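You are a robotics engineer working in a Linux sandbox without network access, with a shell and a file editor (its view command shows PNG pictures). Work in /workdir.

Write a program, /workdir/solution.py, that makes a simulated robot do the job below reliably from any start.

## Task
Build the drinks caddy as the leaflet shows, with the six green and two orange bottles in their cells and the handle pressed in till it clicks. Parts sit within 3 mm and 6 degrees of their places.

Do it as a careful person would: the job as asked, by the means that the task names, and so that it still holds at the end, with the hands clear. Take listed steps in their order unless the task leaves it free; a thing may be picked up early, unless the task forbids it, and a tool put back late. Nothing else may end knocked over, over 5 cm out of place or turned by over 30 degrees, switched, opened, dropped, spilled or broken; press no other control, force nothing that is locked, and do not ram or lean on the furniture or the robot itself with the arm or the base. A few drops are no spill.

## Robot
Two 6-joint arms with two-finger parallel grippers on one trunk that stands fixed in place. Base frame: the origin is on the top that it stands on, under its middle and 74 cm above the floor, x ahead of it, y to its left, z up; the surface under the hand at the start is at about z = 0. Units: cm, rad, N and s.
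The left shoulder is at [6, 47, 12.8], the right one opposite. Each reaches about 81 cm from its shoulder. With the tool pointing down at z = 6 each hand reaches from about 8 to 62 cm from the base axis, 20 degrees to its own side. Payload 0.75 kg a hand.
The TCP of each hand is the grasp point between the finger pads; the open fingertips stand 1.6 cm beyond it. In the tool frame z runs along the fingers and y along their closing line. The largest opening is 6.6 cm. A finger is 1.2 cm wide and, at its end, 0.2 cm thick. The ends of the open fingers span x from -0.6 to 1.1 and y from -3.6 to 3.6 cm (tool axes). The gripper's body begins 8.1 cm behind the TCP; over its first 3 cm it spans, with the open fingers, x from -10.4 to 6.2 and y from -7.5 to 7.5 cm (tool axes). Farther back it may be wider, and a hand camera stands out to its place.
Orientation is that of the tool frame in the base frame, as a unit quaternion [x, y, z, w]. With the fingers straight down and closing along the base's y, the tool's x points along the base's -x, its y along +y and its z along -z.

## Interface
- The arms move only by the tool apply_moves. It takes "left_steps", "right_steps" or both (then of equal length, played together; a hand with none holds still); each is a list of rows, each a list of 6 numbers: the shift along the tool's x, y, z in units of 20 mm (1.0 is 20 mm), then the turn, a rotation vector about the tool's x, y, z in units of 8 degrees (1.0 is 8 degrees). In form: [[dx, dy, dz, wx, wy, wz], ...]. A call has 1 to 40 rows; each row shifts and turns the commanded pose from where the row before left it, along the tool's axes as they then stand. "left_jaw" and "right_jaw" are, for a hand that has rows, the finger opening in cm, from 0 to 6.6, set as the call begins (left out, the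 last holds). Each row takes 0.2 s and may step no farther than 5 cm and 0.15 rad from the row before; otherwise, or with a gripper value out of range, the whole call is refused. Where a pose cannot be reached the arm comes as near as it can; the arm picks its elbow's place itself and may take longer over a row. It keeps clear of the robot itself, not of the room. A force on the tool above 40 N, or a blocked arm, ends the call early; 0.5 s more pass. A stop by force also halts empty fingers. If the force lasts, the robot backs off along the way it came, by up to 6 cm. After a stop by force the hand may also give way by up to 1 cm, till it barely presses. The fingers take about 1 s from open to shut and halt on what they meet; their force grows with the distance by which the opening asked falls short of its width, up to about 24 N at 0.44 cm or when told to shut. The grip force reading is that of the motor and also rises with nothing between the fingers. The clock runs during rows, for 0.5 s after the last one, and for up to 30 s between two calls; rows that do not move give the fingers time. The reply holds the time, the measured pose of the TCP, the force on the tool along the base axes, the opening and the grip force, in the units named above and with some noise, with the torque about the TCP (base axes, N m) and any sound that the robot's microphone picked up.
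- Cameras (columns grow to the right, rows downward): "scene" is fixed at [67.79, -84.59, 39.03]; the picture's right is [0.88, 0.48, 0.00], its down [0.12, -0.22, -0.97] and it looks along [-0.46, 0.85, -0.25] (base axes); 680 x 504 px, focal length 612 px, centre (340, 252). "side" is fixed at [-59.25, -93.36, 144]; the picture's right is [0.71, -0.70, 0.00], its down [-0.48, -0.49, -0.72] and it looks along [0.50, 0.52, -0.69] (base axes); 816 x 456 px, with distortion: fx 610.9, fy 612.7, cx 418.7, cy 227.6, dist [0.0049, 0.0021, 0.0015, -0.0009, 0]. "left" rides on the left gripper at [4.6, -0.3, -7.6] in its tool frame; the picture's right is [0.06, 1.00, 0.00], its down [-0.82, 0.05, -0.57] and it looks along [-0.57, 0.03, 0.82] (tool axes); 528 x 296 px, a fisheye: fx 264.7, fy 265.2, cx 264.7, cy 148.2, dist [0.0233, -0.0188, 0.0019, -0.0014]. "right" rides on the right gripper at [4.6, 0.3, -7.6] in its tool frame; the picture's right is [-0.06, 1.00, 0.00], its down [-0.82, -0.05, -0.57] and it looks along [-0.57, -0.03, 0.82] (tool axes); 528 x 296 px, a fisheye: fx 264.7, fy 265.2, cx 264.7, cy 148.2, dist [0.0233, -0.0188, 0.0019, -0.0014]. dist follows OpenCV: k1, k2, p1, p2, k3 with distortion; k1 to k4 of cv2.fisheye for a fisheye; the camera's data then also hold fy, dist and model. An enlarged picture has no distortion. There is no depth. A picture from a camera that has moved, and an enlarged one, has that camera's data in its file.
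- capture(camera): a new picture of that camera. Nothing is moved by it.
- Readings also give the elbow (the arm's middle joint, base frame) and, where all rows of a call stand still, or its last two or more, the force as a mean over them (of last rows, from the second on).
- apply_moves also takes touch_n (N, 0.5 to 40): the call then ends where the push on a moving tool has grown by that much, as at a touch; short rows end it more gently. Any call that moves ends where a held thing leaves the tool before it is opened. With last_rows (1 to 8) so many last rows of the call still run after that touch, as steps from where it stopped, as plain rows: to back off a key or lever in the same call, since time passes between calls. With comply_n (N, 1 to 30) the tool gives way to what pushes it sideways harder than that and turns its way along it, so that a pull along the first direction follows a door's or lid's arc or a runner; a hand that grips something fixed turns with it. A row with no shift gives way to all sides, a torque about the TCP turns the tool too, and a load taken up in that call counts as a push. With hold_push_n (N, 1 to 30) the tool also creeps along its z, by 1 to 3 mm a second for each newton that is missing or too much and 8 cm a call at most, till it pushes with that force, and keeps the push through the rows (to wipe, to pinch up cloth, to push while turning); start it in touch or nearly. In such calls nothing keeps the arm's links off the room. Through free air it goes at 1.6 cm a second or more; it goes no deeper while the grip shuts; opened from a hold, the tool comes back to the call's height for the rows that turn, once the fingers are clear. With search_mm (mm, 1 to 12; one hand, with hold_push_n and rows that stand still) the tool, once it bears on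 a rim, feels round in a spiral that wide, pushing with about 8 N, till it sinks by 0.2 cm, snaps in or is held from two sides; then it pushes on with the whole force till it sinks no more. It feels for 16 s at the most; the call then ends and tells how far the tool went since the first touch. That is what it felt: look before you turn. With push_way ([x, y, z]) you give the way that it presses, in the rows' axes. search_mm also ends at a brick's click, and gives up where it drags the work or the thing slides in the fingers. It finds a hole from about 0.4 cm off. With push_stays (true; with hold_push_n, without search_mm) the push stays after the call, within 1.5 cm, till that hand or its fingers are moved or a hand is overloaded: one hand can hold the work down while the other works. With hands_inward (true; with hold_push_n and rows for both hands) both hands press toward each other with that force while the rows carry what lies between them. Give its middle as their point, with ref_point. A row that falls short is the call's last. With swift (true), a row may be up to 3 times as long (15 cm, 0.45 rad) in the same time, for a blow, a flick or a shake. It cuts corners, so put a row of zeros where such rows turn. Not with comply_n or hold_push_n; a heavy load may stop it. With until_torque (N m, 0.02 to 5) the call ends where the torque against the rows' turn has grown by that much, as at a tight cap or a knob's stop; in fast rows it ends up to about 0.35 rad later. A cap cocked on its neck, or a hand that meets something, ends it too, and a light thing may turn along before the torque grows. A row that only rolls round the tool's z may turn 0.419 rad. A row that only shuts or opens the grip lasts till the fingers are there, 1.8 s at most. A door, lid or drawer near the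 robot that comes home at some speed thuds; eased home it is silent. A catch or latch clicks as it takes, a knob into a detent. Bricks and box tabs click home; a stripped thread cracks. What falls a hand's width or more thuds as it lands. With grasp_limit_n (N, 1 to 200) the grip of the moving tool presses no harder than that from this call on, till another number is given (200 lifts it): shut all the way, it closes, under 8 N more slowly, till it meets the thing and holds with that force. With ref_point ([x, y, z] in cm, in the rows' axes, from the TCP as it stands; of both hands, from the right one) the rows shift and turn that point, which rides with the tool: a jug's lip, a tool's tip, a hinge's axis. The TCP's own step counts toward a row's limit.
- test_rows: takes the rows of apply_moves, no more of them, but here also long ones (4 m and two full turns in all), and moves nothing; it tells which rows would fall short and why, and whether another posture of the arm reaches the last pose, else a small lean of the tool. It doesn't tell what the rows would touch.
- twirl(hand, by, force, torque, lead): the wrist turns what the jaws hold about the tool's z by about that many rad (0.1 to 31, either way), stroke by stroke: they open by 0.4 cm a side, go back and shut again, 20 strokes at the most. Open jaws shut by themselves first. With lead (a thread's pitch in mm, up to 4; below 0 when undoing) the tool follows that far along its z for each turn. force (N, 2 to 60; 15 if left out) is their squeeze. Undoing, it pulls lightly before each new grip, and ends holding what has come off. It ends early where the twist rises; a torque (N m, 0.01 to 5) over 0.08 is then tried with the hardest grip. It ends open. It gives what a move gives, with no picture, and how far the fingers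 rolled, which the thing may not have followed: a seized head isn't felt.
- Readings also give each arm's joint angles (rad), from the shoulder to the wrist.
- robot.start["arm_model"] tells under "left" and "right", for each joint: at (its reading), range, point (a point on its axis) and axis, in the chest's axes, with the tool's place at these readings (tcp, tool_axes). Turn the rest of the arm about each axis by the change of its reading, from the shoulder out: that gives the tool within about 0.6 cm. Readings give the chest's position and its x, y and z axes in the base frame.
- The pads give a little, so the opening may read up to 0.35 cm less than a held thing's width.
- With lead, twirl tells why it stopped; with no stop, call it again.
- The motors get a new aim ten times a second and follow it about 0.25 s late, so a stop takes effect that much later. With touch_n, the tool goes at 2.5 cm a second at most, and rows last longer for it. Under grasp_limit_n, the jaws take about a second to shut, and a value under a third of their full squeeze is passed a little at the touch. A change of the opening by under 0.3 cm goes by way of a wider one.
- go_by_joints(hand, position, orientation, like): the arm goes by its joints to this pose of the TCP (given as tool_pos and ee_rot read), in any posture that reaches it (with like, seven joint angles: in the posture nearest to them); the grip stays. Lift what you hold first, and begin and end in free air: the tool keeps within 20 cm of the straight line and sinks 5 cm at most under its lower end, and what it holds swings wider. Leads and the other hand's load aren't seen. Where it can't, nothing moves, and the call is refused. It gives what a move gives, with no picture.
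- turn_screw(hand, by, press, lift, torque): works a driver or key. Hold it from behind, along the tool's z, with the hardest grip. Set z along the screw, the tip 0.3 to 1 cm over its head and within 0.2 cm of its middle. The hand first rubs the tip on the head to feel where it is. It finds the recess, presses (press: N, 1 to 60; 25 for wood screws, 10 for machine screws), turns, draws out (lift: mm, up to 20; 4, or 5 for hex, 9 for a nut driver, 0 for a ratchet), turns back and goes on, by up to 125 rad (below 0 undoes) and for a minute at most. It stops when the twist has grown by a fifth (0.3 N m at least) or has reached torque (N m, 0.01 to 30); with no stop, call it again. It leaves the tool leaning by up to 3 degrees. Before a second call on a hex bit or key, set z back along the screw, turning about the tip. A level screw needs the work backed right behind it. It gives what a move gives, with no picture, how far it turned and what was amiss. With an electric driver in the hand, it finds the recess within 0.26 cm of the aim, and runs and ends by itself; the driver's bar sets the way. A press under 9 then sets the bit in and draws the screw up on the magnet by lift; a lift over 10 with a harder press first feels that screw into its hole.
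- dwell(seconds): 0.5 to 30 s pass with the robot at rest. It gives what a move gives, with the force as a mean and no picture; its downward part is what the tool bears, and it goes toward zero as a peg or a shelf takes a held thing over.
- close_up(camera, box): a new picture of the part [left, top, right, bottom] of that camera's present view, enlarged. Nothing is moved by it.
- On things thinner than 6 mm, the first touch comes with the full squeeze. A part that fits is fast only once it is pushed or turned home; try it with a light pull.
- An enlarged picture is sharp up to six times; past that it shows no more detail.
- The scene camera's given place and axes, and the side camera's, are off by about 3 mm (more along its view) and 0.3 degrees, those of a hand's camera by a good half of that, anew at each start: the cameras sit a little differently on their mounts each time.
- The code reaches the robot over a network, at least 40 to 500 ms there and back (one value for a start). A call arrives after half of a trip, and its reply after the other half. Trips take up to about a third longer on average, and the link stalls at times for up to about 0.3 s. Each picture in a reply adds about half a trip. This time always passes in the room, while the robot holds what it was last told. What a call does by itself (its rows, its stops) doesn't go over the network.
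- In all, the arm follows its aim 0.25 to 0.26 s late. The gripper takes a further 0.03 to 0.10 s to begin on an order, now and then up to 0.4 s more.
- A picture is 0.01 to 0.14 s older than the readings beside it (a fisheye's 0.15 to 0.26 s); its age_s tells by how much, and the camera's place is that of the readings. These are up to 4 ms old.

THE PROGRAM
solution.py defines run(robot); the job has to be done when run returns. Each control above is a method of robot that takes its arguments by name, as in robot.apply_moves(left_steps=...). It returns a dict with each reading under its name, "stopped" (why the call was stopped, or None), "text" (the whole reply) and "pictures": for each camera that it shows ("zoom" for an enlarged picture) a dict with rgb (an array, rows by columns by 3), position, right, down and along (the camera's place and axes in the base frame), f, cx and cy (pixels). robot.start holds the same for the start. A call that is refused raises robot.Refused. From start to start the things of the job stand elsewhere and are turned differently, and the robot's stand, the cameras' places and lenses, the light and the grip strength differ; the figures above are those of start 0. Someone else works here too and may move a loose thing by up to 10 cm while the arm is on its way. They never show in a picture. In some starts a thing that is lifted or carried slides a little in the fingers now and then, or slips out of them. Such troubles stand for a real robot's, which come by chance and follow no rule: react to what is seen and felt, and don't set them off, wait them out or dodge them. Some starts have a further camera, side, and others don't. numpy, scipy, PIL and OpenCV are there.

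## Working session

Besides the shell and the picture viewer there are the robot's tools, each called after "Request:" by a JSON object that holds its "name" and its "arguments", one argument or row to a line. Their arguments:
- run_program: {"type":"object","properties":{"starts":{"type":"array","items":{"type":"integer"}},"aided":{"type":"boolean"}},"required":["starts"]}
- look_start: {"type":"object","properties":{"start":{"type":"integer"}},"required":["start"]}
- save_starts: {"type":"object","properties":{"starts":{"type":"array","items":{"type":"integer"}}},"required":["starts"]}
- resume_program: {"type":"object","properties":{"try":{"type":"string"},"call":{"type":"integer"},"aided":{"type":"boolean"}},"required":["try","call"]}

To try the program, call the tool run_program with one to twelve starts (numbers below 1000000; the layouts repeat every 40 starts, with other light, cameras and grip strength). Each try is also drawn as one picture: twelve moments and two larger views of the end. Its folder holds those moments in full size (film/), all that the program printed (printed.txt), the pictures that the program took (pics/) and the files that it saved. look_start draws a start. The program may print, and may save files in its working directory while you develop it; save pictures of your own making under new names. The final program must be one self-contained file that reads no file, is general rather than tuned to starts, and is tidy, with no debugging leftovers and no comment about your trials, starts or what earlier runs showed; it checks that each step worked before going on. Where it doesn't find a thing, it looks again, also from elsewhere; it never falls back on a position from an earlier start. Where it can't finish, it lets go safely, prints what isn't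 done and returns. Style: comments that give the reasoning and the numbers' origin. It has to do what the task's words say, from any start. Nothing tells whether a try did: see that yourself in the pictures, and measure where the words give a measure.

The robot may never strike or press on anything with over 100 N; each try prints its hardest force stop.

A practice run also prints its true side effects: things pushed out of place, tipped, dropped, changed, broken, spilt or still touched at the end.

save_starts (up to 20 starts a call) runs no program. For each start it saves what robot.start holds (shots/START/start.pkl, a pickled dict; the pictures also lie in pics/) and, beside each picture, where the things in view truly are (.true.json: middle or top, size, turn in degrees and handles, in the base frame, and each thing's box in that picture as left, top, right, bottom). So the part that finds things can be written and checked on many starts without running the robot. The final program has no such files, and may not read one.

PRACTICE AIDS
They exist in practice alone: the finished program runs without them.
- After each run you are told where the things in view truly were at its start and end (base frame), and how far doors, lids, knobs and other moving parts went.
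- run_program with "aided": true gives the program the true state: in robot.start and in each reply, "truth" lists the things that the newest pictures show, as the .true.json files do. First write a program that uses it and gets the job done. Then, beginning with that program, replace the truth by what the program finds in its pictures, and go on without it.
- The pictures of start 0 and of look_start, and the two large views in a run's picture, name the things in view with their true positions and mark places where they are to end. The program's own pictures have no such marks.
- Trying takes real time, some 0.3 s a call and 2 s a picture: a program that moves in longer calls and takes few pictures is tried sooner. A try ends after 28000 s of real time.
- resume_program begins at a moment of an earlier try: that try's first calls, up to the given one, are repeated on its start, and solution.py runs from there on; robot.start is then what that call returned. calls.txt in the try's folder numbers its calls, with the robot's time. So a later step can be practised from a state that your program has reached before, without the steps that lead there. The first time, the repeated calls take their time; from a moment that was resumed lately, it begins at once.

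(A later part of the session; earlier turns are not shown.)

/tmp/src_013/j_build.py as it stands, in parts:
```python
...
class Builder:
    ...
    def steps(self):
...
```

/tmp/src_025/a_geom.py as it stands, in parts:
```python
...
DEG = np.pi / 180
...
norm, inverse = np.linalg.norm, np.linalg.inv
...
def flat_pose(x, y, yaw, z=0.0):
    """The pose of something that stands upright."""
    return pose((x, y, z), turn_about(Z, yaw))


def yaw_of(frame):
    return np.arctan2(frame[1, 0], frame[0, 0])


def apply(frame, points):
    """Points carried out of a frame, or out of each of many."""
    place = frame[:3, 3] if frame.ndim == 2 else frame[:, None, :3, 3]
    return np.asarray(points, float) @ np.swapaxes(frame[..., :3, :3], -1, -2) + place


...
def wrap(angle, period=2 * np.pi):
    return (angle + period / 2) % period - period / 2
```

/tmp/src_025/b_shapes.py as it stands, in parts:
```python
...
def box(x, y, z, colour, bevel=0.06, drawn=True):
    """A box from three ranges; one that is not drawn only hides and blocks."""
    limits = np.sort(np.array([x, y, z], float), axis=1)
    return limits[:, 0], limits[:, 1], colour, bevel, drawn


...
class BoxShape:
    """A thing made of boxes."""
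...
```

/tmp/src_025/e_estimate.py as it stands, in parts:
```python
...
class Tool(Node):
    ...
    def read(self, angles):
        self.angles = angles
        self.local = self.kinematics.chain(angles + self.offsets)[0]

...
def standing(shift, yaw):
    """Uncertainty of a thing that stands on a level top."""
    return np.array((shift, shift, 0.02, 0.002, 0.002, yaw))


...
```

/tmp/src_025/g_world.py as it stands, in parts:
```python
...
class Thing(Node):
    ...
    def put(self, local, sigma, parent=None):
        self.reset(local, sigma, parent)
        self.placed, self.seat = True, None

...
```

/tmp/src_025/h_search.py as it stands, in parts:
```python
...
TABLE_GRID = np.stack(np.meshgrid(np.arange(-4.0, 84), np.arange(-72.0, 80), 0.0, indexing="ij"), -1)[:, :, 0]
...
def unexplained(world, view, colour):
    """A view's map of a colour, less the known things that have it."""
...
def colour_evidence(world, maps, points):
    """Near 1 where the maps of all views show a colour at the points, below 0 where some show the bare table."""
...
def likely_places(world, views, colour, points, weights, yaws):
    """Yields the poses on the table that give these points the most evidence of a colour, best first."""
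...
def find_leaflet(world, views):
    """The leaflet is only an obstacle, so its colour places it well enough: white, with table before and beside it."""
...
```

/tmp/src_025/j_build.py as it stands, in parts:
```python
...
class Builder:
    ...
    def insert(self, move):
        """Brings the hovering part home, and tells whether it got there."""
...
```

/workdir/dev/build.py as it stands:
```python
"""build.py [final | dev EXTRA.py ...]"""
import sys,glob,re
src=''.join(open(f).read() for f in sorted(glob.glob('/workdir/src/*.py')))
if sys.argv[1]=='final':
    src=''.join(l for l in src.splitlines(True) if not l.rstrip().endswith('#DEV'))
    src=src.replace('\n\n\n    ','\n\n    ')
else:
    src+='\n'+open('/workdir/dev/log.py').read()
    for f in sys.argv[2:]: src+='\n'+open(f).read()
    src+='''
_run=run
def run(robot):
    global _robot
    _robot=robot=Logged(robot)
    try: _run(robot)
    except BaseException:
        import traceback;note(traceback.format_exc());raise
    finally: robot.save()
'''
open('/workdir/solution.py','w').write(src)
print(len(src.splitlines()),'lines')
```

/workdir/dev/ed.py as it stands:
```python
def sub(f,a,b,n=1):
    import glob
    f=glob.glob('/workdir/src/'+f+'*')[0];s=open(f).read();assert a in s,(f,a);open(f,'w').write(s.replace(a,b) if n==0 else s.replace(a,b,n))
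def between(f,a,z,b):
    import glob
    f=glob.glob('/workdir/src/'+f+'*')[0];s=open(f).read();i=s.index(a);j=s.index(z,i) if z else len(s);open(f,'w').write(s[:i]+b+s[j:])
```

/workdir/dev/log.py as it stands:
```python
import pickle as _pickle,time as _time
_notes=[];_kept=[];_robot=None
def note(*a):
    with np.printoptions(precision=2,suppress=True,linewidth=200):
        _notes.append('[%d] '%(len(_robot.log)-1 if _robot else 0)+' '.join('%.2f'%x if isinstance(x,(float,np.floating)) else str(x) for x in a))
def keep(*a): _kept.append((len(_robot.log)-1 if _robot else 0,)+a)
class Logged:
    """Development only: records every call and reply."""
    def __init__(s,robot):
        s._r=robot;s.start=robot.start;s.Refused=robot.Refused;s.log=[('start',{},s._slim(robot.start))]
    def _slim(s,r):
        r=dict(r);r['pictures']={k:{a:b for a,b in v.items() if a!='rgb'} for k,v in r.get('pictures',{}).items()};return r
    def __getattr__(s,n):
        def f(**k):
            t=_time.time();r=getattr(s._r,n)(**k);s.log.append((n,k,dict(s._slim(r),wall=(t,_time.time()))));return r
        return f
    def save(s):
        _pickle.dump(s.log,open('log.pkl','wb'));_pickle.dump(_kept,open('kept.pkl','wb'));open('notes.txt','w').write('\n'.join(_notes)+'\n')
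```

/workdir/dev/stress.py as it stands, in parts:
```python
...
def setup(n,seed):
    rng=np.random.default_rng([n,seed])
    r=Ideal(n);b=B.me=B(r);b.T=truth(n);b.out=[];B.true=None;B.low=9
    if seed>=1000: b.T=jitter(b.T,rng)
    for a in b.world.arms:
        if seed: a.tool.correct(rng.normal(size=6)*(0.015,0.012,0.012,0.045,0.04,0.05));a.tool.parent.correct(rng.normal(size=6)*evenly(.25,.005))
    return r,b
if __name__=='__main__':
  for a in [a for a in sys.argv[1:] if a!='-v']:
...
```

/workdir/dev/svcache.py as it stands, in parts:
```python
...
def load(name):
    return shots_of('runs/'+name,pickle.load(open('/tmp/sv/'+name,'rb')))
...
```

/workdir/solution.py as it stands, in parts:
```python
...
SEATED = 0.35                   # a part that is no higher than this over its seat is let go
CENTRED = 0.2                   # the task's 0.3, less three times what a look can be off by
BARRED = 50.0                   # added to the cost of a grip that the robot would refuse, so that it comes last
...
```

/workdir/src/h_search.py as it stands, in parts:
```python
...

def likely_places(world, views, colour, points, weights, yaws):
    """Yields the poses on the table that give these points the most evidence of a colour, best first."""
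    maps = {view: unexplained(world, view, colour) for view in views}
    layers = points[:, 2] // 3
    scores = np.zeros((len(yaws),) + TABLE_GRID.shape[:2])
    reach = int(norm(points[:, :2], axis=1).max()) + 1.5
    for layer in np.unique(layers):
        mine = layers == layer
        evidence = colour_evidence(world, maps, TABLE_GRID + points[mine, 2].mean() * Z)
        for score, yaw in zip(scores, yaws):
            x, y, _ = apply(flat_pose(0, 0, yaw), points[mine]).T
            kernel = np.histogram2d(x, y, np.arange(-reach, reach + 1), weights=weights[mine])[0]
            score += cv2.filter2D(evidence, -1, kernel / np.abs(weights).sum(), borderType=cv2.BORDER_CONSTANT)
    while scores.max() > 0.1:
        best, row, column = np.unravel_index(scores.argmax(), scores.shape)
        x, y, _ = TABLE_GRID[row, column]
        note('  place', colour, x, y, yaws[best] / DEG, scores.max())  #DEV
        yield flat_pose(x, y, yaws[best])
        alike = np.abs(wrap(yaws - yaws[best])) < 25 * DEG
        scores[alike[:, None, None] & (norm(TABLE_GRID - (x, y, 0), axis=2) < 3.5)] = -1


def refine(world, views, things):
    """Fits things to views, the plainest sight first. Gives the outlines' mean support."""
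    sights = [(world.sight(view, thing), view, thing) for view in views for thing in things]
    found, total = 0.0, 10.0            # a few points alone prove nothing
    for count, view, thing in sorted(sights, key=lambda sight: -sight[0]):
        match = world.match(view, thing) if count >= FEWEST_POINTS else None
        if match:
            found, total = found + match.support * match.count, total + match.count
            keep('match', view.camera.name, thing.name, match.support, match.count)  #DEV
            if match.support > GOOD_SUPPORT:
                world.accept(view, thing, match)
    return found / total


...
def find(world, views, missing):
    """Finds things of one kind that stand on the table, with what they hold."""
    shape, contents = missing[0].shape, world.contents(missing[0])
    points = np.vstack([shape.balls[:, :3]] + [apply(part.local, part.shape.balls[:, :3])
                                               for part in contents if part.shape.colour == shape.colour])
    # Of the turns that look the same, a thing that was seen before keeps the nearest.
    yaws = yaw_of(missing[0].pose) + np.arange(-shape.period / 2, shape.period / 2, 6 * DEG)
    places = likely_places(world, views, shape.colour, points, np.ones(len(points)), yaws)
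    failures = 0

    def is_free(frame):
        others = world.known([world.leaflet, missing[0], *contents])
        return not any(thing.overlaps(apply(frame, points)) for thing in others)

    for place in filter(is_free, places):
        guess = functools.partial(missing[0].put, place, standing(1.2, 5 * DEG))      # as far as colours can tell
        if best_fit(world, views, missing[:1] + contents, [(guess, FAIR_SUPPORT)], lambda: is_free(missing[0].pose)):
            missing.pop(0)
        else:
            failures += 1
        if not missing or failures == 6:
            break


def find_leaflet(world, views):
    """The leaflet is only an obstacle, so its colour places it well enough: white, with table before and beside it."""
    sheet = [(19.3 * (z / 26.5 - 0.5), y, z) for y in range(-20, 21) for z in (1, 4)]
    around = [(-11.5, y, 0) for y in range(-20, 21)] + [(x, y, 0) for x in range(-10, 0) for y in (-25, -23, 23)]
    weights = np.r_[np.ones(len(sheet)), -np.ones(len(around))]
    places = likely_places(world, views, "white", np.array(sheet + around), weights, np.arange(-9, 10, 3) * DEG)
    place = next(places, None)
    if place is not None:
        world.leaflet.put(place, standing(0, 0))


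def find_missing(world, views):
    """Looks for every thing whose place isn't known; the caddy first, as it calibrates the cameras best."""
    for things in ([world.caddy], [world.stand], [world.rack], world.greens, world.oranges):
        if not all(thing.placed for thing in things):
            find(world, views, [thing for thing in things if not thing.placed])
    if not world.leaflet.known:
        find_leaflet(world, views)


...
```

View /tmp/m.png

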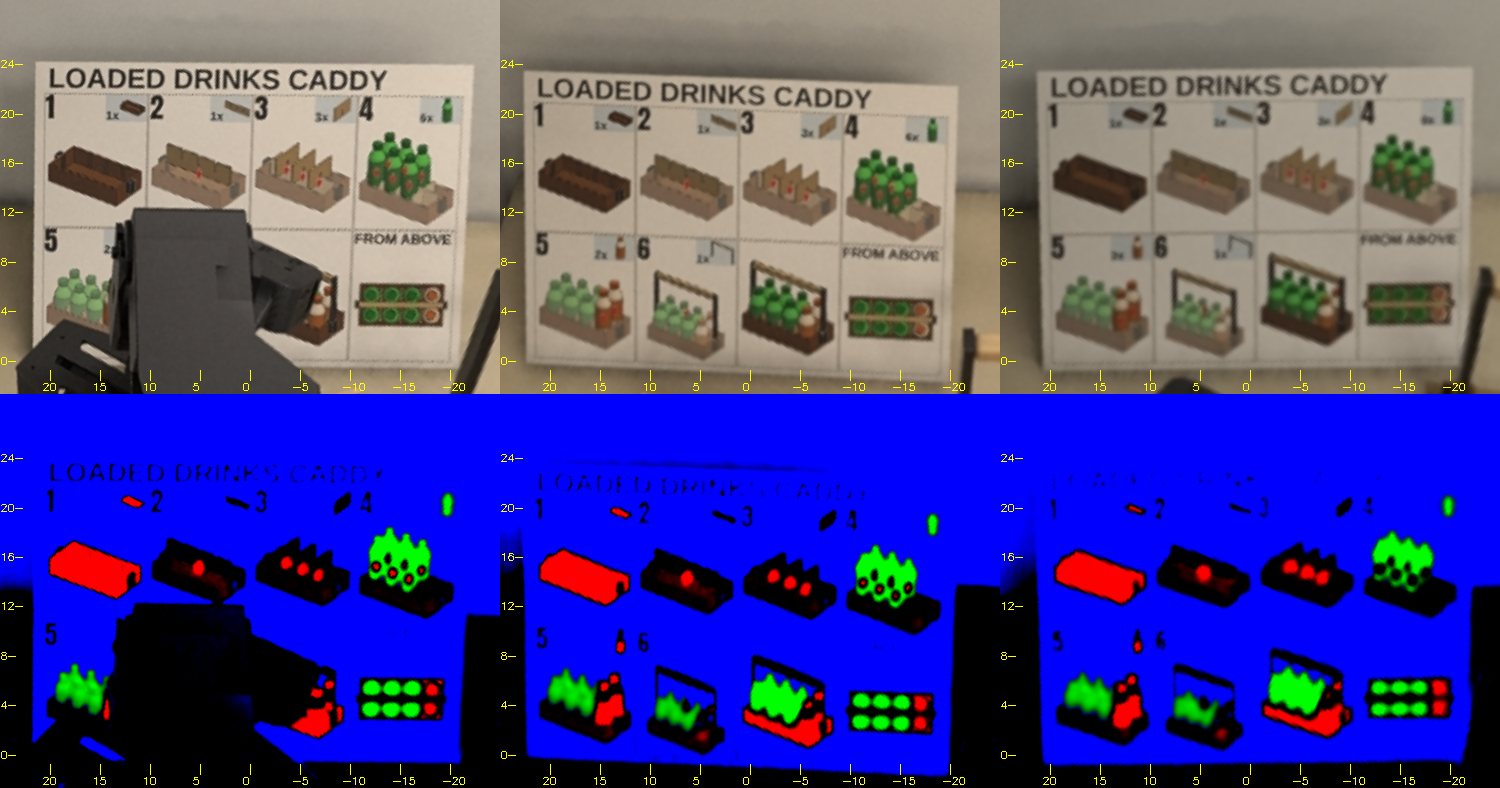

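```bash
cd /workdir && cat > /tmp/lf.py <<'E'
import sys;sys.path.insert(0,'/workdir/dev')
from svcache import *
for name in sys.argv[1:]:
    w,V=load(name);old=w.leaflet.pose;w.leaflet.placed=False
    N=[];common.note=lambda *a:N.append(a)
    pts=np.array([(19.3*(z/26.5-.5),y+d,z) for y,z in((16.7,5.2),(6.2,3.6),(-3.7,5.2),(-14.3,4.6),(-15,16)) for d in(-1.5,-.5,.5,1.5)])
    o=''
    for views in (V,[v for v in V if v.camera.name!='side']):
        N.clear()
        P=list(itertools.islice(likely_places(w,views,'green',pts,np.ones(len(pts)),np.arange(-12,13,3)*DEG),12))
        far=[n for n in N if np.hypot(n[2]-N[0][2],n[3]-N[0][3])>7]
        o+=' | %.0f %.0f %.0f %.2f'%N[0][2:]+(' next %.2f'%far[0][5] if far else '')
    print('%2d'%(int(name.split('start')[1])%40),name[:3],'%.0f %.0f %.0f'%(*old[:2,3],yaw_of(old)/DEG),o,flush=True)
E
export OMP_NUM_THREADS=1; ls /tmp/sv | xargs -P2 -n43 python3 /tmp/lf.py | sort -n > /tmp/lf.out; cat /tmp/lf.out
```

```text
 0 018 67 51 3  | 66 52 0 0.52 next 0.31 | 66 53 0 0.46 next 0.31
 0 021 67 51 3  | 67 54 0 0.50 next 0.24 | 67 53 0 0.44 next 0.34
 1 018 58 40 0  | 60 40 0 0.66 next 0.31 | 60 40 0 0.64 next 0.30
 1 022 58 39 0  | 60 40 0 0.62 next 0.38 | 60 40 0 0.60 next 0.38
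 2 016 66 38 3  | 65 39 -3 0.53 next 0.19 | 68 40 0 0.47 next 0.26
 2 021 66 38 0  | 65 39 0 0.56 next 0.30 | 66 40 -3 0.56 next 0.36
 3 016 83 -6 -9  | 64 47 0 0.56 next 0.29 | 64 47 0 0.55 next 0.27
 3 018 83 -5 -9  | 62 46 0 0.61 next 0.17 | 62 46 0 0.56 next 0.21
 3 022 83 -5 -9  | 62 45 0 0.64 next 0.24 | 62 45 0 0.57 next 0.24
 4 016 64 42 -3  | 65 44 -3 0.56 next 0.20 | 65 44 -3 0.57 next 0.21
 4 021 64 42 -3  | 63 42 -3 0.60 next 0.22 | 64 43 -3 0.57 next 0.23
 4 022 64 43 -3  | 63 42 -3 0.57 next 0.21 | 64 43 -3 0.54 next 0.22
 5 017 69 43 -3  | 70 45 -3 0.46 next 0.19 | 69 43 -9 0.45 next 0.21
 5 018 69 43 -3  | 70 47 -3 0.39 next 0.19 | 68 43 -3 0.42 next 0.20
 5 022 69 44 -3  | 69 45 -9 0.49 next 0.21 | 69 45 -9 0.40 next 0.24
 6 016 65 53 -3  | 67 54 -3 0.60 next 0.25 | 67 54 -3 0.54 next 0.26
 6 018 65 53 -3  | 66 54 -6 0.48 next 0.22 | 66 54 -3 0.51 next 0.25
 6 024 65 53 -3  | 67 55 -3 0.58 next 0.26 | 67 54 -3 0.52 next 0.27
 7 017 62 48 6  | 64 48 6 0.61 next 0.27 | 64 48 6 0.59 next 0.25
 7 018 62 48 6  | 62 47 6 0.60 next 0.38 | 64 49 6 0.61 next 0.38
 7 020 62 48 6  | 62 47 6 0.60 next 0.38 | 64 48 6 0.59 next 0.37
 7 022 62 48 6  | 62 48 3 0.56 next 0.26 | 62 47 6 0.55 next 0.26
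 8 016 69 49 -3  | 69 49 -3 0.59 next 0.24 | 69 49 -3 0.57 next 0.27
 8 018 69 48 -3  | 70 50 -3 0.50 next 0.20 | 70 50 -3 0.42 next 0.25
 8 022 69 49 -3  | 69 49 -3 0.43 next 0.16 | 70 49 0 0.41 next 0.21
 9 017 80 -4 0  | 56 44 -6 0.51 next 0.27 | 56 44 -6 0.48 next 0.26
 9 018 80 -5 0  | 56 45 3 0.58 next 0.28 | 56 44 3 0.57 next 0.27
 9 022 80 -50 0  | 56 45 0 0.60 next 0.26 | 56 44 0 0.56 next 0.26
10 017 69 43 3  | 70 44 -9 0.53 next 0.16 | 71 45 0 0.52 next 0.20
10 018 69 43 0  | 69 45 -3 0.59 next 0.27 | 69 45 -3 0.55 next 0.27
10 020 69 43 0  | 69 45 -3 0.60 next 0.27 | 69 45 -3 0.57 next 0.27
10 021 69 43 0  | 69 45 -3 0.52 next 0.22 | 69 45 -3 0.48 next 0.24
11 016 65 43 3  | 66 44 0 0.51 next 0.17 | 67 44 6 0.44 next 0.29
11 018 65 43 3  | 64 44 0 0.50 next 0.29 | 67 44 6 0.43 next 0.26
11 022 65 43 3  | 65 44 0 0.59 next 0.21 | 65 44 0 0.54 next 0.20
12 017 71 31 -9  | 69 38 -3 0.60 next 0.16 | 69 38 -3 0.55 next 0.16
12 020 57 -2 3  | 69 39 -3 0.60 next 0.29 | 70 38 -9 0.56 next 0.32
12 027 57 -2 3  | 70 38 -9 0.56 next 0.21 | 70 38 -9 0.52 next 0.31
13 017 64 40 3  | 64 40 -3 0.52 next 0.18 | 66 40 3 0.49 next 0.21
13 022 64 40 0  | 66 42 3 0.56 next 0.19 | 66 43 3 0.55 next 0.29
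14 016 69 53 -3  | 69 54 -3 0.28 next 0.15 | 70 54 0 0.31 next 0.17
14 021 69 53 -3  | 70 55 0 0.62 next 0.26 | 68 54 -6 0.63 next 0.31
15 017 65 43 0  | 66 46 0 0.61 next 0.23 | 66 45 0 0.56 next 0.27
15 020 65 43 0  | 66 45 3 0.46 next 0.25 | 64 43 -3 0.43 next 0.26
15 022 65 43 0  | 64 43 0 0.50 next 0.23 | 66 46 0 0.58 next 0.27
16 017 70 51 0  | 72 54 3 0.60 next 0.28 | 72 54 3 0.54 next 0.34
16 018 70 51 3  | 72 54 3 0.53 next 0.32 | 72 54 3 0.54 next 0.32
16 022 70 51 3  | 71 54 0 0.62 next 0.23 | 70 53 0 0.58 next 0.25
17 017 66 38 3  | 65 39 0 0.62 next 0.21 | 65 39 0 0.59 next 0.18
17 018 65 38 0  | 65 39 0 0.66 next 0.23 | 65 39 0 0.61 next 0.23
17 021 65 38 0  | 65 39 0 0.52 next 0.18 | 65 39 0 0.45 next 0.18
18 016 70 34 -3  | 71 36 0 0.52 | 71 35 0 0.47
18 020 70 34 -3  | 69 34 -3 0.51 next 0.11 | 71 34 -12 0.44 next 0.16
19 021 68 52 3  | 67 54 0 0.57 next 0.30 | 68 54 9 0.57 next 0.37
19 024 68 52 3  | 68 54 9 0.63 next 0.39 | 70 53 3 0.58 next 0.47
20 019 70 51 0  | 69 51 0 0.49 next 0.22 | 69 51 0 0.43 next 0.23
20 021 73 48 -9  | 70 52 -3 0.53 next 0.27 | 69 52 -3 0.56 next 0.24
21 019 65 41 -3  | 64 41 -3 0.47 next 0.13 | 64 41 -3 0.49 next 0.19
22 016 67 32 3  | 67 34 0 0.44 next 0.19 | 67 34 0 0.48 next 0.20
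22 019 68 32 3  | 67 33 0 0.61 next 0.19 | 67 33 0 0.59 next 0.21
23 019 67 47 -6  | 66 48 -9 0.59 next 0.16 | 66 48 -9 0.58 next 0.20
23 021 67 47 -6  | 67 48 -9 0.54 next 0.16 | 67 48 -9 0.54 next 0.16
24 017 68 36 -3  | 68 36 -3 0.47 next 0.11 | 68 36 -3 0.55 next 0.16
24 019 68 36 -3  | 68 36 -3 0.63 next 0.11 | 68 36 -3 0.57
24 020 68 35 -3  | 68 36 -3 0.61 next 0.12 | 68 36 -3 0.55 next 0.11
25 016 63 43 0  | 64 45 0 0.64 next 0.29 | 62 44 0 0.58 next 0.28
25 017 63 43 0  | 62 44 0 0.58 next 0.30 | 62 44 0 0.51 next 0.29
26 017 69 53 3  | 68 55 0 0.44 next 0.13 | 69 56 -3 0.36 next 0.21
26 019 69 53 3  | 69 55 -6 0.46 next 0.29 | 69 55 -6 0.40 next 0.26
26 021 68 53 0  | 69 55 -3 0.47 next 0.24 | 68 55 0 0.42 next 0.21
27 019 70 41 3  | 69 41 0 0.51 next 0.23 | 69 41 0 0.50 next 0.21
27 020 70 41 3  | 70 43 0 0.53 next 0.20 | 69 41 0 0.50 next 0.20
28 019 70 35 -3  | 69 35 -3 0.50 next 0.18 | 69 35 -3 0.51 next 0.17
28 020 69 35 -3  | 69 35 -3 0.53 next 0.16 | 69 35 -3 0.55 next 0.19
29 019 70 46 0  | 73 47 -3 0.46 next 0.18 | 73 47 -3 0.43 next 0.27
30 019 70 47 3  | 72 54 3 0.52 next 0.29 | 69 51 0 0.59 next 0.29
31 016 69 31 3  | 69 32 0 0.60 next 0.20 | 69 32 0 0.56 next 0.21
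31 019 69 31 3  | 69 33 0 0.62 next 0.21 | 69 32 0 0.56 next 0.21
31 021 69 31 3  | 69 32 0 0.63 next 0.23 | 69 32 0 0.63 next 0.28
31 022 69 32 3  | 69 32 0 0.63 next 0.22 | 69 32 0 0.63 next 0.22
35 024 70 51 -3  | 69 51 -3 0.61 next 0.22 | 69 51 -3 0.53 next 0.24
36 021 61 52 -3  | 62 55 0 0.63 next 0.24 | 62 55 0 0.59 next 0.24
37 024 68 33 3  | 67 33 0 0.62 next 0.15 | 67 34 0 0.59 next 0.15
38 016 69 38 -3  | 68 38 -6 0.48 next 0.23 | 69 39 -9 0.53 next 0.25
38 024 69 37 -3  | 68 38 -6 0.49 next 0.22 | 68 37 -3 0.54 next 0.23
39 024 70 38 3  | 69 39 -3 0.58 next 0.35 | 69 40 -3 0.52 next 0.33
```

```bash
cd /workdir && cat dev/ed.py && python3 - <<'E'
import sys;sys.path.insert(0,'dev')
from ed import *
between('h','def likely_places','def refine','''def place_scores(world, views, colour, points, yaws, bare=()):
    """For each yaw and place on the table, how well some points show a colour, and some others the bare table."""
    maps = {view: unexplained(world, view, colour) for view in views}
    points, signs = np.vstack([points, *bare]), np.repeat((1, -1), (len(points), len(bare)))
    layers = points[:, 2] // 3
    scores = np.zeros((len(yaws),) + TABLE_GRID.shape[:2])
    reach = int(norm(points[:, :2], axis=1).max()) + 1.5
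    for layer in np.unique(layers):
        mine = layers == layer
        evidence = colour_evidence(world, maps, TABLE_GRID + points[mine, 2].mean() * Z)
        for score, yaw in zip(scores, yaws):
            x, y, _ = apply(flat_pose(0, 0, yaw), points[mine]).T
            kernel = np.histogram2d(x, y, np.arange(-reach, reach + 1), weights=signs[mine])[0]
            score += cv2.filter2D(evidence, -1, kernel / len(points), borderType=cv2.BORDER_CONSTANT)
    return scores


def likely_places(scores, yaws):
    """Yields the poses on the table that score well, best first."""
    while scores.max() > 0.1:
        best, row, column = np.unravel_index(scores.argmax(), scores.shape)
        x, y, _ = TABLE_GRID[row, column]
        note('  place', x, y, yaws[best] / DEG, scores.max())  #DEV
        yield flat_pose(x, y, yaws[best])
        alike = np.abs(wrap(yaws - yaws[best])) < 25 * DEG
        scores[alike[:, None, None] & (norm(TABLE_GRID - (x, y, 0), axis=2) < 3.5)] = -1


''')
sub('h','places = likely_places(world, views, shape.colour, points, np.ones(len(points)), yaws)','places = likely_places(place_scores(world, views, shape.colour, points, yaws), yaws)')
between('h','def find_leaflet','def find_missing','''def find_leaflet(world, views):
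    """The leaflet is only an obstacle, so its colours place it well enough.

    Its foot is white, with table before and beside it. So is a wall's, but only the leaflet has green drawings.
    """
    foot = [on_leaflet(y, z) for y in range(-20, 21) for z in (1, 4)]
    around = [(-11.5, y, 0) for y in range(-20, 21)] + [(x, y, 0) for x in range(-10, 0) for y in (-25, -23, 23)]
    drawings = [on_leaflet(y + aside, z) for y, z in GREEN_DRAWINGS for aside in (-1.5, -0.5, 0.5, 1.5)]
    yaws = np.arange(-12, 13, 3) * DEG
    scores = place_scores(world, views, "white", foot, yaws, around) + place_scores(world, views, "green", drawings, yaws)
    place = next(likely_places(scores, yaws), None)
    if place is not None:
        world.leaflet.put(place, standing(0, 0))
        note('  leaflet', place[:2, 3], yaw_of(place) / DEG)  #DEV


''')
E
grep -n "likely_places" src/*; tail -22 src/b_shapes.py; sed -n '/^# Sizes/,/^$/p;/^PITCH/,/^$/p' src/b_shapes.py | head -30
```

```text
def sub(f,a,b,n=1):
    import glob
    f=glob.glob('/workdir/src/'+f+'*')[0];s=open(f).read();assert a in s,(f,a);open(f,'w').write(s.replace(a,b) if n==0 else s.replace(a,b,n))
def between(f,a,z,b):
    import glob
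    f=glob.glob('/workdir/src/'+f+'*')[0];s=open(f).read();i=s.index(a);j=s.index(z,i) if z else len(s);open(f,'w').write(s[:i]+b+s[j:])
src/h_search.py:59:def likely_places(scores, yaws):
src/h_search.py:110:    places = likely_places(place_scores(world, views, shape.colour, points, yaws), yaws)
src/h_search.py:137:    place = next(likely_places(scores, yaws), None)
            for x, y, s in itertools.product((-4.2, 4.2), RACK_PLACES, (-1, 1))]
    return BoxShape([box((-7, 7), (-11, 11), (0, BOARD), "wood")] + pegs, 2 * np.pi)


def handle_shape():
    """Two black legs with a wooden bar between their tops."""
    legs = [box((s * (LEG_X - 0.5), s * (LEG_X + 0.5)), (-1, 1), (0, HANDLE_HEIGHT), "black") for s in (-1, 1)]
    bar = box((0.5 - LEG_X, LEG_X - 0.5), (-0.9, 0.9), (BAR_LEVEL - 0.9, BAR_LEVEL + 0.9), "wood", 0.4)
    return BoxShape(legs + [bar])


def stand_shape():
    """A board with cheeks that hold the handle's legs."""
    cheeks = [box((x - 1.5, x + 1.5), (1.08 * s, 1.88 * s), (BOARD, CHEEK_TOP), "wood", drawn=False)
              for x, s in itertools.product((-LEG_X, LEG_X), (-1, 1))]
    return BoxShape([box((-16.5, 16.5), (-3.5, 3.5), (0, BOARD), "wood")] + cheeks)


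def leaflet_shape():
    """A sheet 42 wide on a wedge 19.3 deep and 26.5 high that rises along x, as a flight of steps."""
    return BoxShape([box((19.3 * (share - 0.5), 9.65), (-21, 21), (26.5 * share, 26.5 * (share + 1 / 12)),
                         "white", drawn=False) for share in np.arange(12) / 12])
PITCH = 6.4                     # from cell to cell
RACK_PLACES = (9.0, -9.0, -3.0, 3.0)    # y in the rack: the long divider, the short ones
PEG_TOP, CHEEK_TOP = 2.6, 4.0   # what holds the parts in the rack and in the stand
BOTTLE_HEIGHT, BOTTLE_RADIUS, CAP_RADIUS = 15.2, 2.7, 1.52
HANDLE_HEIGHT = 20.7
BAR_LEVEL = 19.45               # middle of the handle's bar over its feet
LEG_X = 13.85                   # middle of a handle leg and of a socket
EDGE_STEP = 0.2                 # spacing of the points on a modelled edge
CREASE, CONTOUR, STRIPE = range(3)      # between two faces, against the background, a pale printed line
```

```bash
cd /workdir && python3 - <<'E'
import sys;sys.path.insert(0,'dev')
from ed import *
between('b','def leaflet_shape',None,'''def on_leaflet(y, z):
    """A point of the leaflet, a sheet 42 wide on a wedge 19.3 deep and 26.5 high that rises along x."""
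    return 19.3 * (z / 26.5 - 0.5), y, z


def leaflet_shape():
    """The wedge, as a flight of steps."""
    levels = np.linspace(0, 26.5, 13)
    return BoxShape([box((on_leaflet(0, low)[0], 9.65), (-21, 21), (low, high), "white", drawn=False)
                     for low, high in zip(levels, levels[1:])])
''')
sub('b','EDGE_STEP = 0.2','GREEN_DRAWINGS = ((17.7, 5.2), (7.2, 3.6), (-2.7, 5.2), (-13.3, 4.6), (-14, 16))    # y and z on the leaflet\nEDGE_STEP = 0.2')
sub('h','''    scores = place_scores(world, views, "white", foot, yaws, around) + place_scores(world, views, "green", drawings, yaws)
    place = next(likely_places(scores, yaws), None)''','''    white = place_scores(world, views, "white", foot, yaws, around)
    place = next(likely_places(white + place_scores(world, views, "green", drawings, yaws), yaws), None)''')
E
cat > /tmp/lf.py <<'E'
import sys;sys.path.insert(0,'/workdir/dev')
from svcache import *
lp=common.likely_places
def spy(scores,yaws):
    global S;S=scores.copy();return lp(scores,yaws)
common.likely_places=spy
for name in sys.argv[1:]:
    w,V=load(name);old=w.leaflet.pose;o=''
    for views in (V,[v for v in V if v.camera.name!='side']):
        w.leaflet.placed=False;find_leaflet(w,views);p=w.leaflet.pose
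        o+=' %.0f %.0f %.0f %.2f %.2f'%(*p[:2,3],yaw_of(p)/DEG,S.max(),S.max(0)[norm(TABLE_GRID-p[:3,3],axis=2)>7].max())
    print(int(name.split('start')[1])%40,'%.0f %.0f %.0f'%(*old[:2,3],yaw_of(old)/DEG),o,flush=True)
E
export OMP_NUM_THREADS=1; ls /tmp/sv | xargs -P2 -n43 python3 /tmp/lf.py | sort -n > /tmp/lf.out; python3 - <<'E'
import numpy as np
A=np.loadtxt('/tmp/lf.out')
for n in np.unique(A[:,0]):
    a=A[A[:,0]==n];b=np.vstack([a[:,4:9],a[:,9:]]);print(int(n),'x %d-%d y %d-%d yaw %d..%d'%tuple(np.c_[b.min(0),b.max(0)][:3].ravel()),'s %.2f m %.2f'%(b[:,3].min(),(b[:,3]-b[:,4]).min()),end=' | ' if n%2==0 else '\n')
E
```

```text
0 x 66-67 y 51-53 yaw -3..0 s 0.80 m 0.35 | 1 x 58-58 y 38-39 yaw -3..0 s 1.08 m 0.53
2 x 65-65 y 38-38 yaw 0..0 s 0.98 m 0.49 | 3 x 62-64 y 44-47 yaw 0..3 s 0.70 m 0.26
4 x 64-64 y 42-42 yaw -3..-3 s 1.05 m 0.61 | 5 x 68-69 y 42-44 yaw -9..-3 s 0.88 m 0.44
6 x 65-66 y 52-53 yaw -9..-3 s 0.92 m 0.49 | 7 x 62-62 y 46-47 yaw 3..6 s 1.07 m 0.48
8 x 69-69 y 48-49 yaw -3..-3 s 0.78 m 0.45 | 9 x 54-56 y 42-44 yaw -3..3 s 0.76 m 0.33
10 x 69-69 y 43-44 yaw -3..0 s 0.79 m 0.33 | 11 x 65-65 y 43-43 yaw 3..3 s 0.84 m 0.41
12 x 69-70 y 37-38 yaw -6..-3 s 0.71 m 0.41 | 13 x 64-64 y 39-40 yaw 0..0 s 0.95 m 0.46
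14 x 69-69 y 53-53 yaw -3..-3 s 0.85 m 0.48 | 15 x 65-65 y 43-43 yaw -3..-3 s 0.95 m 0.46
16 x 69-70 y 51-52 yaw 0..0 s 0.96 m 0.50 | 17 x 65-65 y 38-38 yaw 0..0 s 0.89 m 0.49
18 x 69-69 y 33-33 yaw -3..-3 s 0.92 m 0.53 | 19 x 67-69 y 52-53 yaw 0..6 s 0.85 m 0.27
20 x 69-70 y 50-51 yaw -3..0 s 0.70 m 0.37 | 21 x 65-65 y 41-41 yaw -3..-3 s 1.00 m 0.53
22 x 67-67 y 32-33 yaw 0..0 s 0.98 m 0.48 | 23 x 66-67 y 47-48 yaw -9..-9 s 0.96 m 0.54
24 x 68-68 y 35-35 yaw -3..-3 s 1.04 m 0.58 | 25 x 62-62 y 43-43 yaw 0..0 s 1.08 m 0.48
26 x 68-68 y 53-54 yaw -3..0 s 0.82 m 0.40 | 27 x 70-70 y 42-42 yaw 0..0 s 0.90 m 0.37
28 x 69-69 y 34-34 yaw -3..-3 s 1.07 m 0.64 | 29 x 70-70 y 45-45 yaw -3..-3 s 0.91 m 0.51
30 x 69-69 y 50-51 yaw -3..0 s 0.99 m 0.56 | 31 x 69-69 y 31-32 yaw 0..0 s 1.06 m 0.47
35 x 69-70 y 50-50 yaw -3..-3 s 0.81 m 0.41
36 x 61-61 y 53-53 yaw -3..-3 s 1.09 m 0.62 | 37 x 67-67 y 33-33 yaw 0..0 s 1.12 m 0.60
38 x 68-68 y 36-38 yaw -6..-3 s 1.00 m 0.53 | 39 x 69-69 y 39-39 yaw -3..-3 s 0.84 m 0.47
```

```bash
cd /workdir && python3 - <<'E'
import numpy as np,json
A=np.loadtxt('/tmp/lf.out')
json.dump({int(n):np.vstack([A[A[:,0]==n][:,4:7],A[A[:,0]==n][:,9:12]]).mean(0).round(1).tolist() for n in np.unique(A[:,0])},open('dev/leaflets.json','w'))
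s=open('dev/stress.py').read()
s=s.replace("    return r,b\n","""    L=json.load(open('/workdir/dev/leaflets.json')).get(str(n%40))
    if L: L=np.array(L)+rng.uniform(-1,1,3)*(1.2,1.5,4)
    plansim.put_leaflet=(lambda w:w.leaflet.put(flat_pose(L[0],L[1],L[2]*DEG),standing(0,0))) if L is not None else put_leaflet
    return r,b
""")
open('dev/stress.py','w').write(s)
E
export OMP_NUM_THREADS=1; (for s in 1 1001; do for n in $(seq 0 39); do echo $n:$s; done; done; for s in 2 3 4 5; do for n in 3 9 12; do echo $n:$s; done; done) | xargs -P2 -n4 python3 dev/stress.py > /tmp/stress.out 2>&1; grep -c " ok " /tmp/stress.out; grep -v " ok " /tmp/stress.out | uniq | cut -c1-200 | head -30
```

```text
Still running in the background as job /tmp/bash_jobs.1000/dbd8ff30b402 (pid 11129).
```

```bash
cat /tmp/bash_jobs.1000/dbd8ff30b402/stdout; grep -E "^(3|9|12):" /tmp/stress.out | cut -c1-150
```

```text
92
3:1 ok lL0:0 sL10:1 sL-10:0 sL10:1 gR30:2 gR30:3 gR30:3 gL30:2 gL20:1 >R50:13 gL20:1 oR50:5 oL30:3 hR-20:9 | 876s cpu 63s
12:1 ok lL0:0 sL10:1 sL10:1 sL-10:0 gR50:7 gR40:4 gR40:3 gR20:2 gR30:2 gR30:3 oR50:6 oR30:3 hL-50:8 | 851s cpu 45s
9:1 ok lL0:0 sL-10:0 sL-10:0 sL-10:0 gR40:4 gR40:3 gR30:2 gR30:2 gL30:3 gL50:5 oR40:4 oR10:1 hL40:5 | 814s cpu 41s
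3:1001 ok lL0:0 sL10:1 sL-10:0 sL10:1 gR30:3 gR30:3 gR30:3 gL30:2 gL20:1 >R50:10 gL10:1 oR50:5 oL40:3 hR-10:8 | 856s cpu 56s
12:1001 ok lL0:0 sL10:1 sL10:1 sL-10:0 gR40:3 gR40:4 gR30:2 gR30:2 gR40:2 >R50:9 gL20:1 oR30:5 oL50:6 hL-50:8 | 832s cpu 37s
9:1001 ok lL0:0 sL-10:1 sL-10:1 sL-10:1 gR50:4 gR40:3 gR30:3 gR30:2 gR30:2 gL30:3 oR40:4 oR20:1 hR40:5 | 803s cpu 34s
3:2 ok lL0:0 sL10:1 sL-10:0 sL10:1 gR30:2 gR30:3 gR30:3 gL30:2 gL20:1 >R50:12 gL20:1 oR50:5 oL40:3 hR-10:8 | 830s cpu 52s
9:2 ok lL0:0 sL-10:1 sL-10:0 sL-10:0 gR50:5 gR40:3 gR30:3 gR30:2 gR30:2 gL20:3 oR40:4 oR10:1 hR40:5 | 811s cpu 31s
12:2 ok lL0:0 sL10:1 sL10:1 sL-10:0 gR50:8 gR40:3 gR40:4 gR40:3 gR20:2 gR30:2 oR50:6 oR30:3 hL40:8 | 822s cpu 38s
9:3 ok lL0:0 sL-10:1 sL-10:0 sL-10:0 gR50:5 gR40:3 gR30:3 gR30:2 gR30:2 gL30:3 oR40:4 oR10:1 hR40:5 | 767s cpu 31s
3:3 ok lL0:0 sL10:1 sL-10:0 sL10:0 gR30:2 gR30:3 gR30:3 gL30:2 gL20:1 >R50:13 gL20:1 oR50:5 oL30:3 hR-10:9 | 857s cpu 56s
12:3 ok lL0:0 sL10:1 sL10:1 sL-10:0 gR50:8 gR40:3 gR40:4 gR30:2 gR40:2 gR20:2 oR30:3 oL50:5 hL40:7 | 811s cpu 39s
12:4 ok lL0:0 sL10:1 sL10:1 sL-10:0 gR50:8 gR40:3 gR40:4 gR20:2 gR30:2 gR30:3 oR30:4 oL50:6 hL-50:8 | 821s cpu 41s
3:4 ok lL0:0 sL-10:0 sL-10:0 sL10:0 gR30:3 gR30:3 gR30:3 gL30:2 gL20:1 >R50:12 gL20:1 oR50:5 oL40:3 hR-20:9 | 865s cpu 55s
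3:5 ok lL0:0 sL10:1 sL-10:0 sL10:1 gR30:3 gR30:3 gR30:3 gL30:2 gL20:1 >R50:12 gL20:1 oR50:5 oL40:3 hR-20:9 | 843s cpu 53s
9:4 ok lL0:0 sL-10:1 sL-10:0 sL-10:0 gR40:3 gR40:3 gR30:2 gR30:2 gL30:3 gL40:5 oR40:4 oR10:1 hR40:5 | 796s cpu 32s
9:5 ok lL0:0 sL-10:1 sL-10:0 sL-10:0 gR40:4 gR40:3 gR30:2 gR30:2 gL30:3 gL40:5 oR40:4 oR10:1 hR40:6 | 828s cpu 33s
12:5 ok lL0:0 sL10:1 sL10:1 sL-10:0 gR50:8 gR40:4 gR40:4 gR40:2 gR20:2 gR30:2 oR30:3 oL50:5 hL40:8 | 832s cpu 40s
```

```bash
cd /workdir && python3 - <<'E'
import sys;sys.path.insert(0,'dev')
from ed import *
sub('j','CENTRED = 0.2                   #','CENTRED = 0.18                  #')
E
python3 dev/build.py final; awk 'length>120' solution.py | wc -l; grep -c "note(\|keep(\|#DEV" solution.py; python3 -c "import solution"; md5sum solution.py; cp solution.py /tmp/solution_028.py; cp -r src /tmp/src_028
```

```text
2366 lines
0
0
226726116155fdc873eee056a7566b9c  solution.py
```

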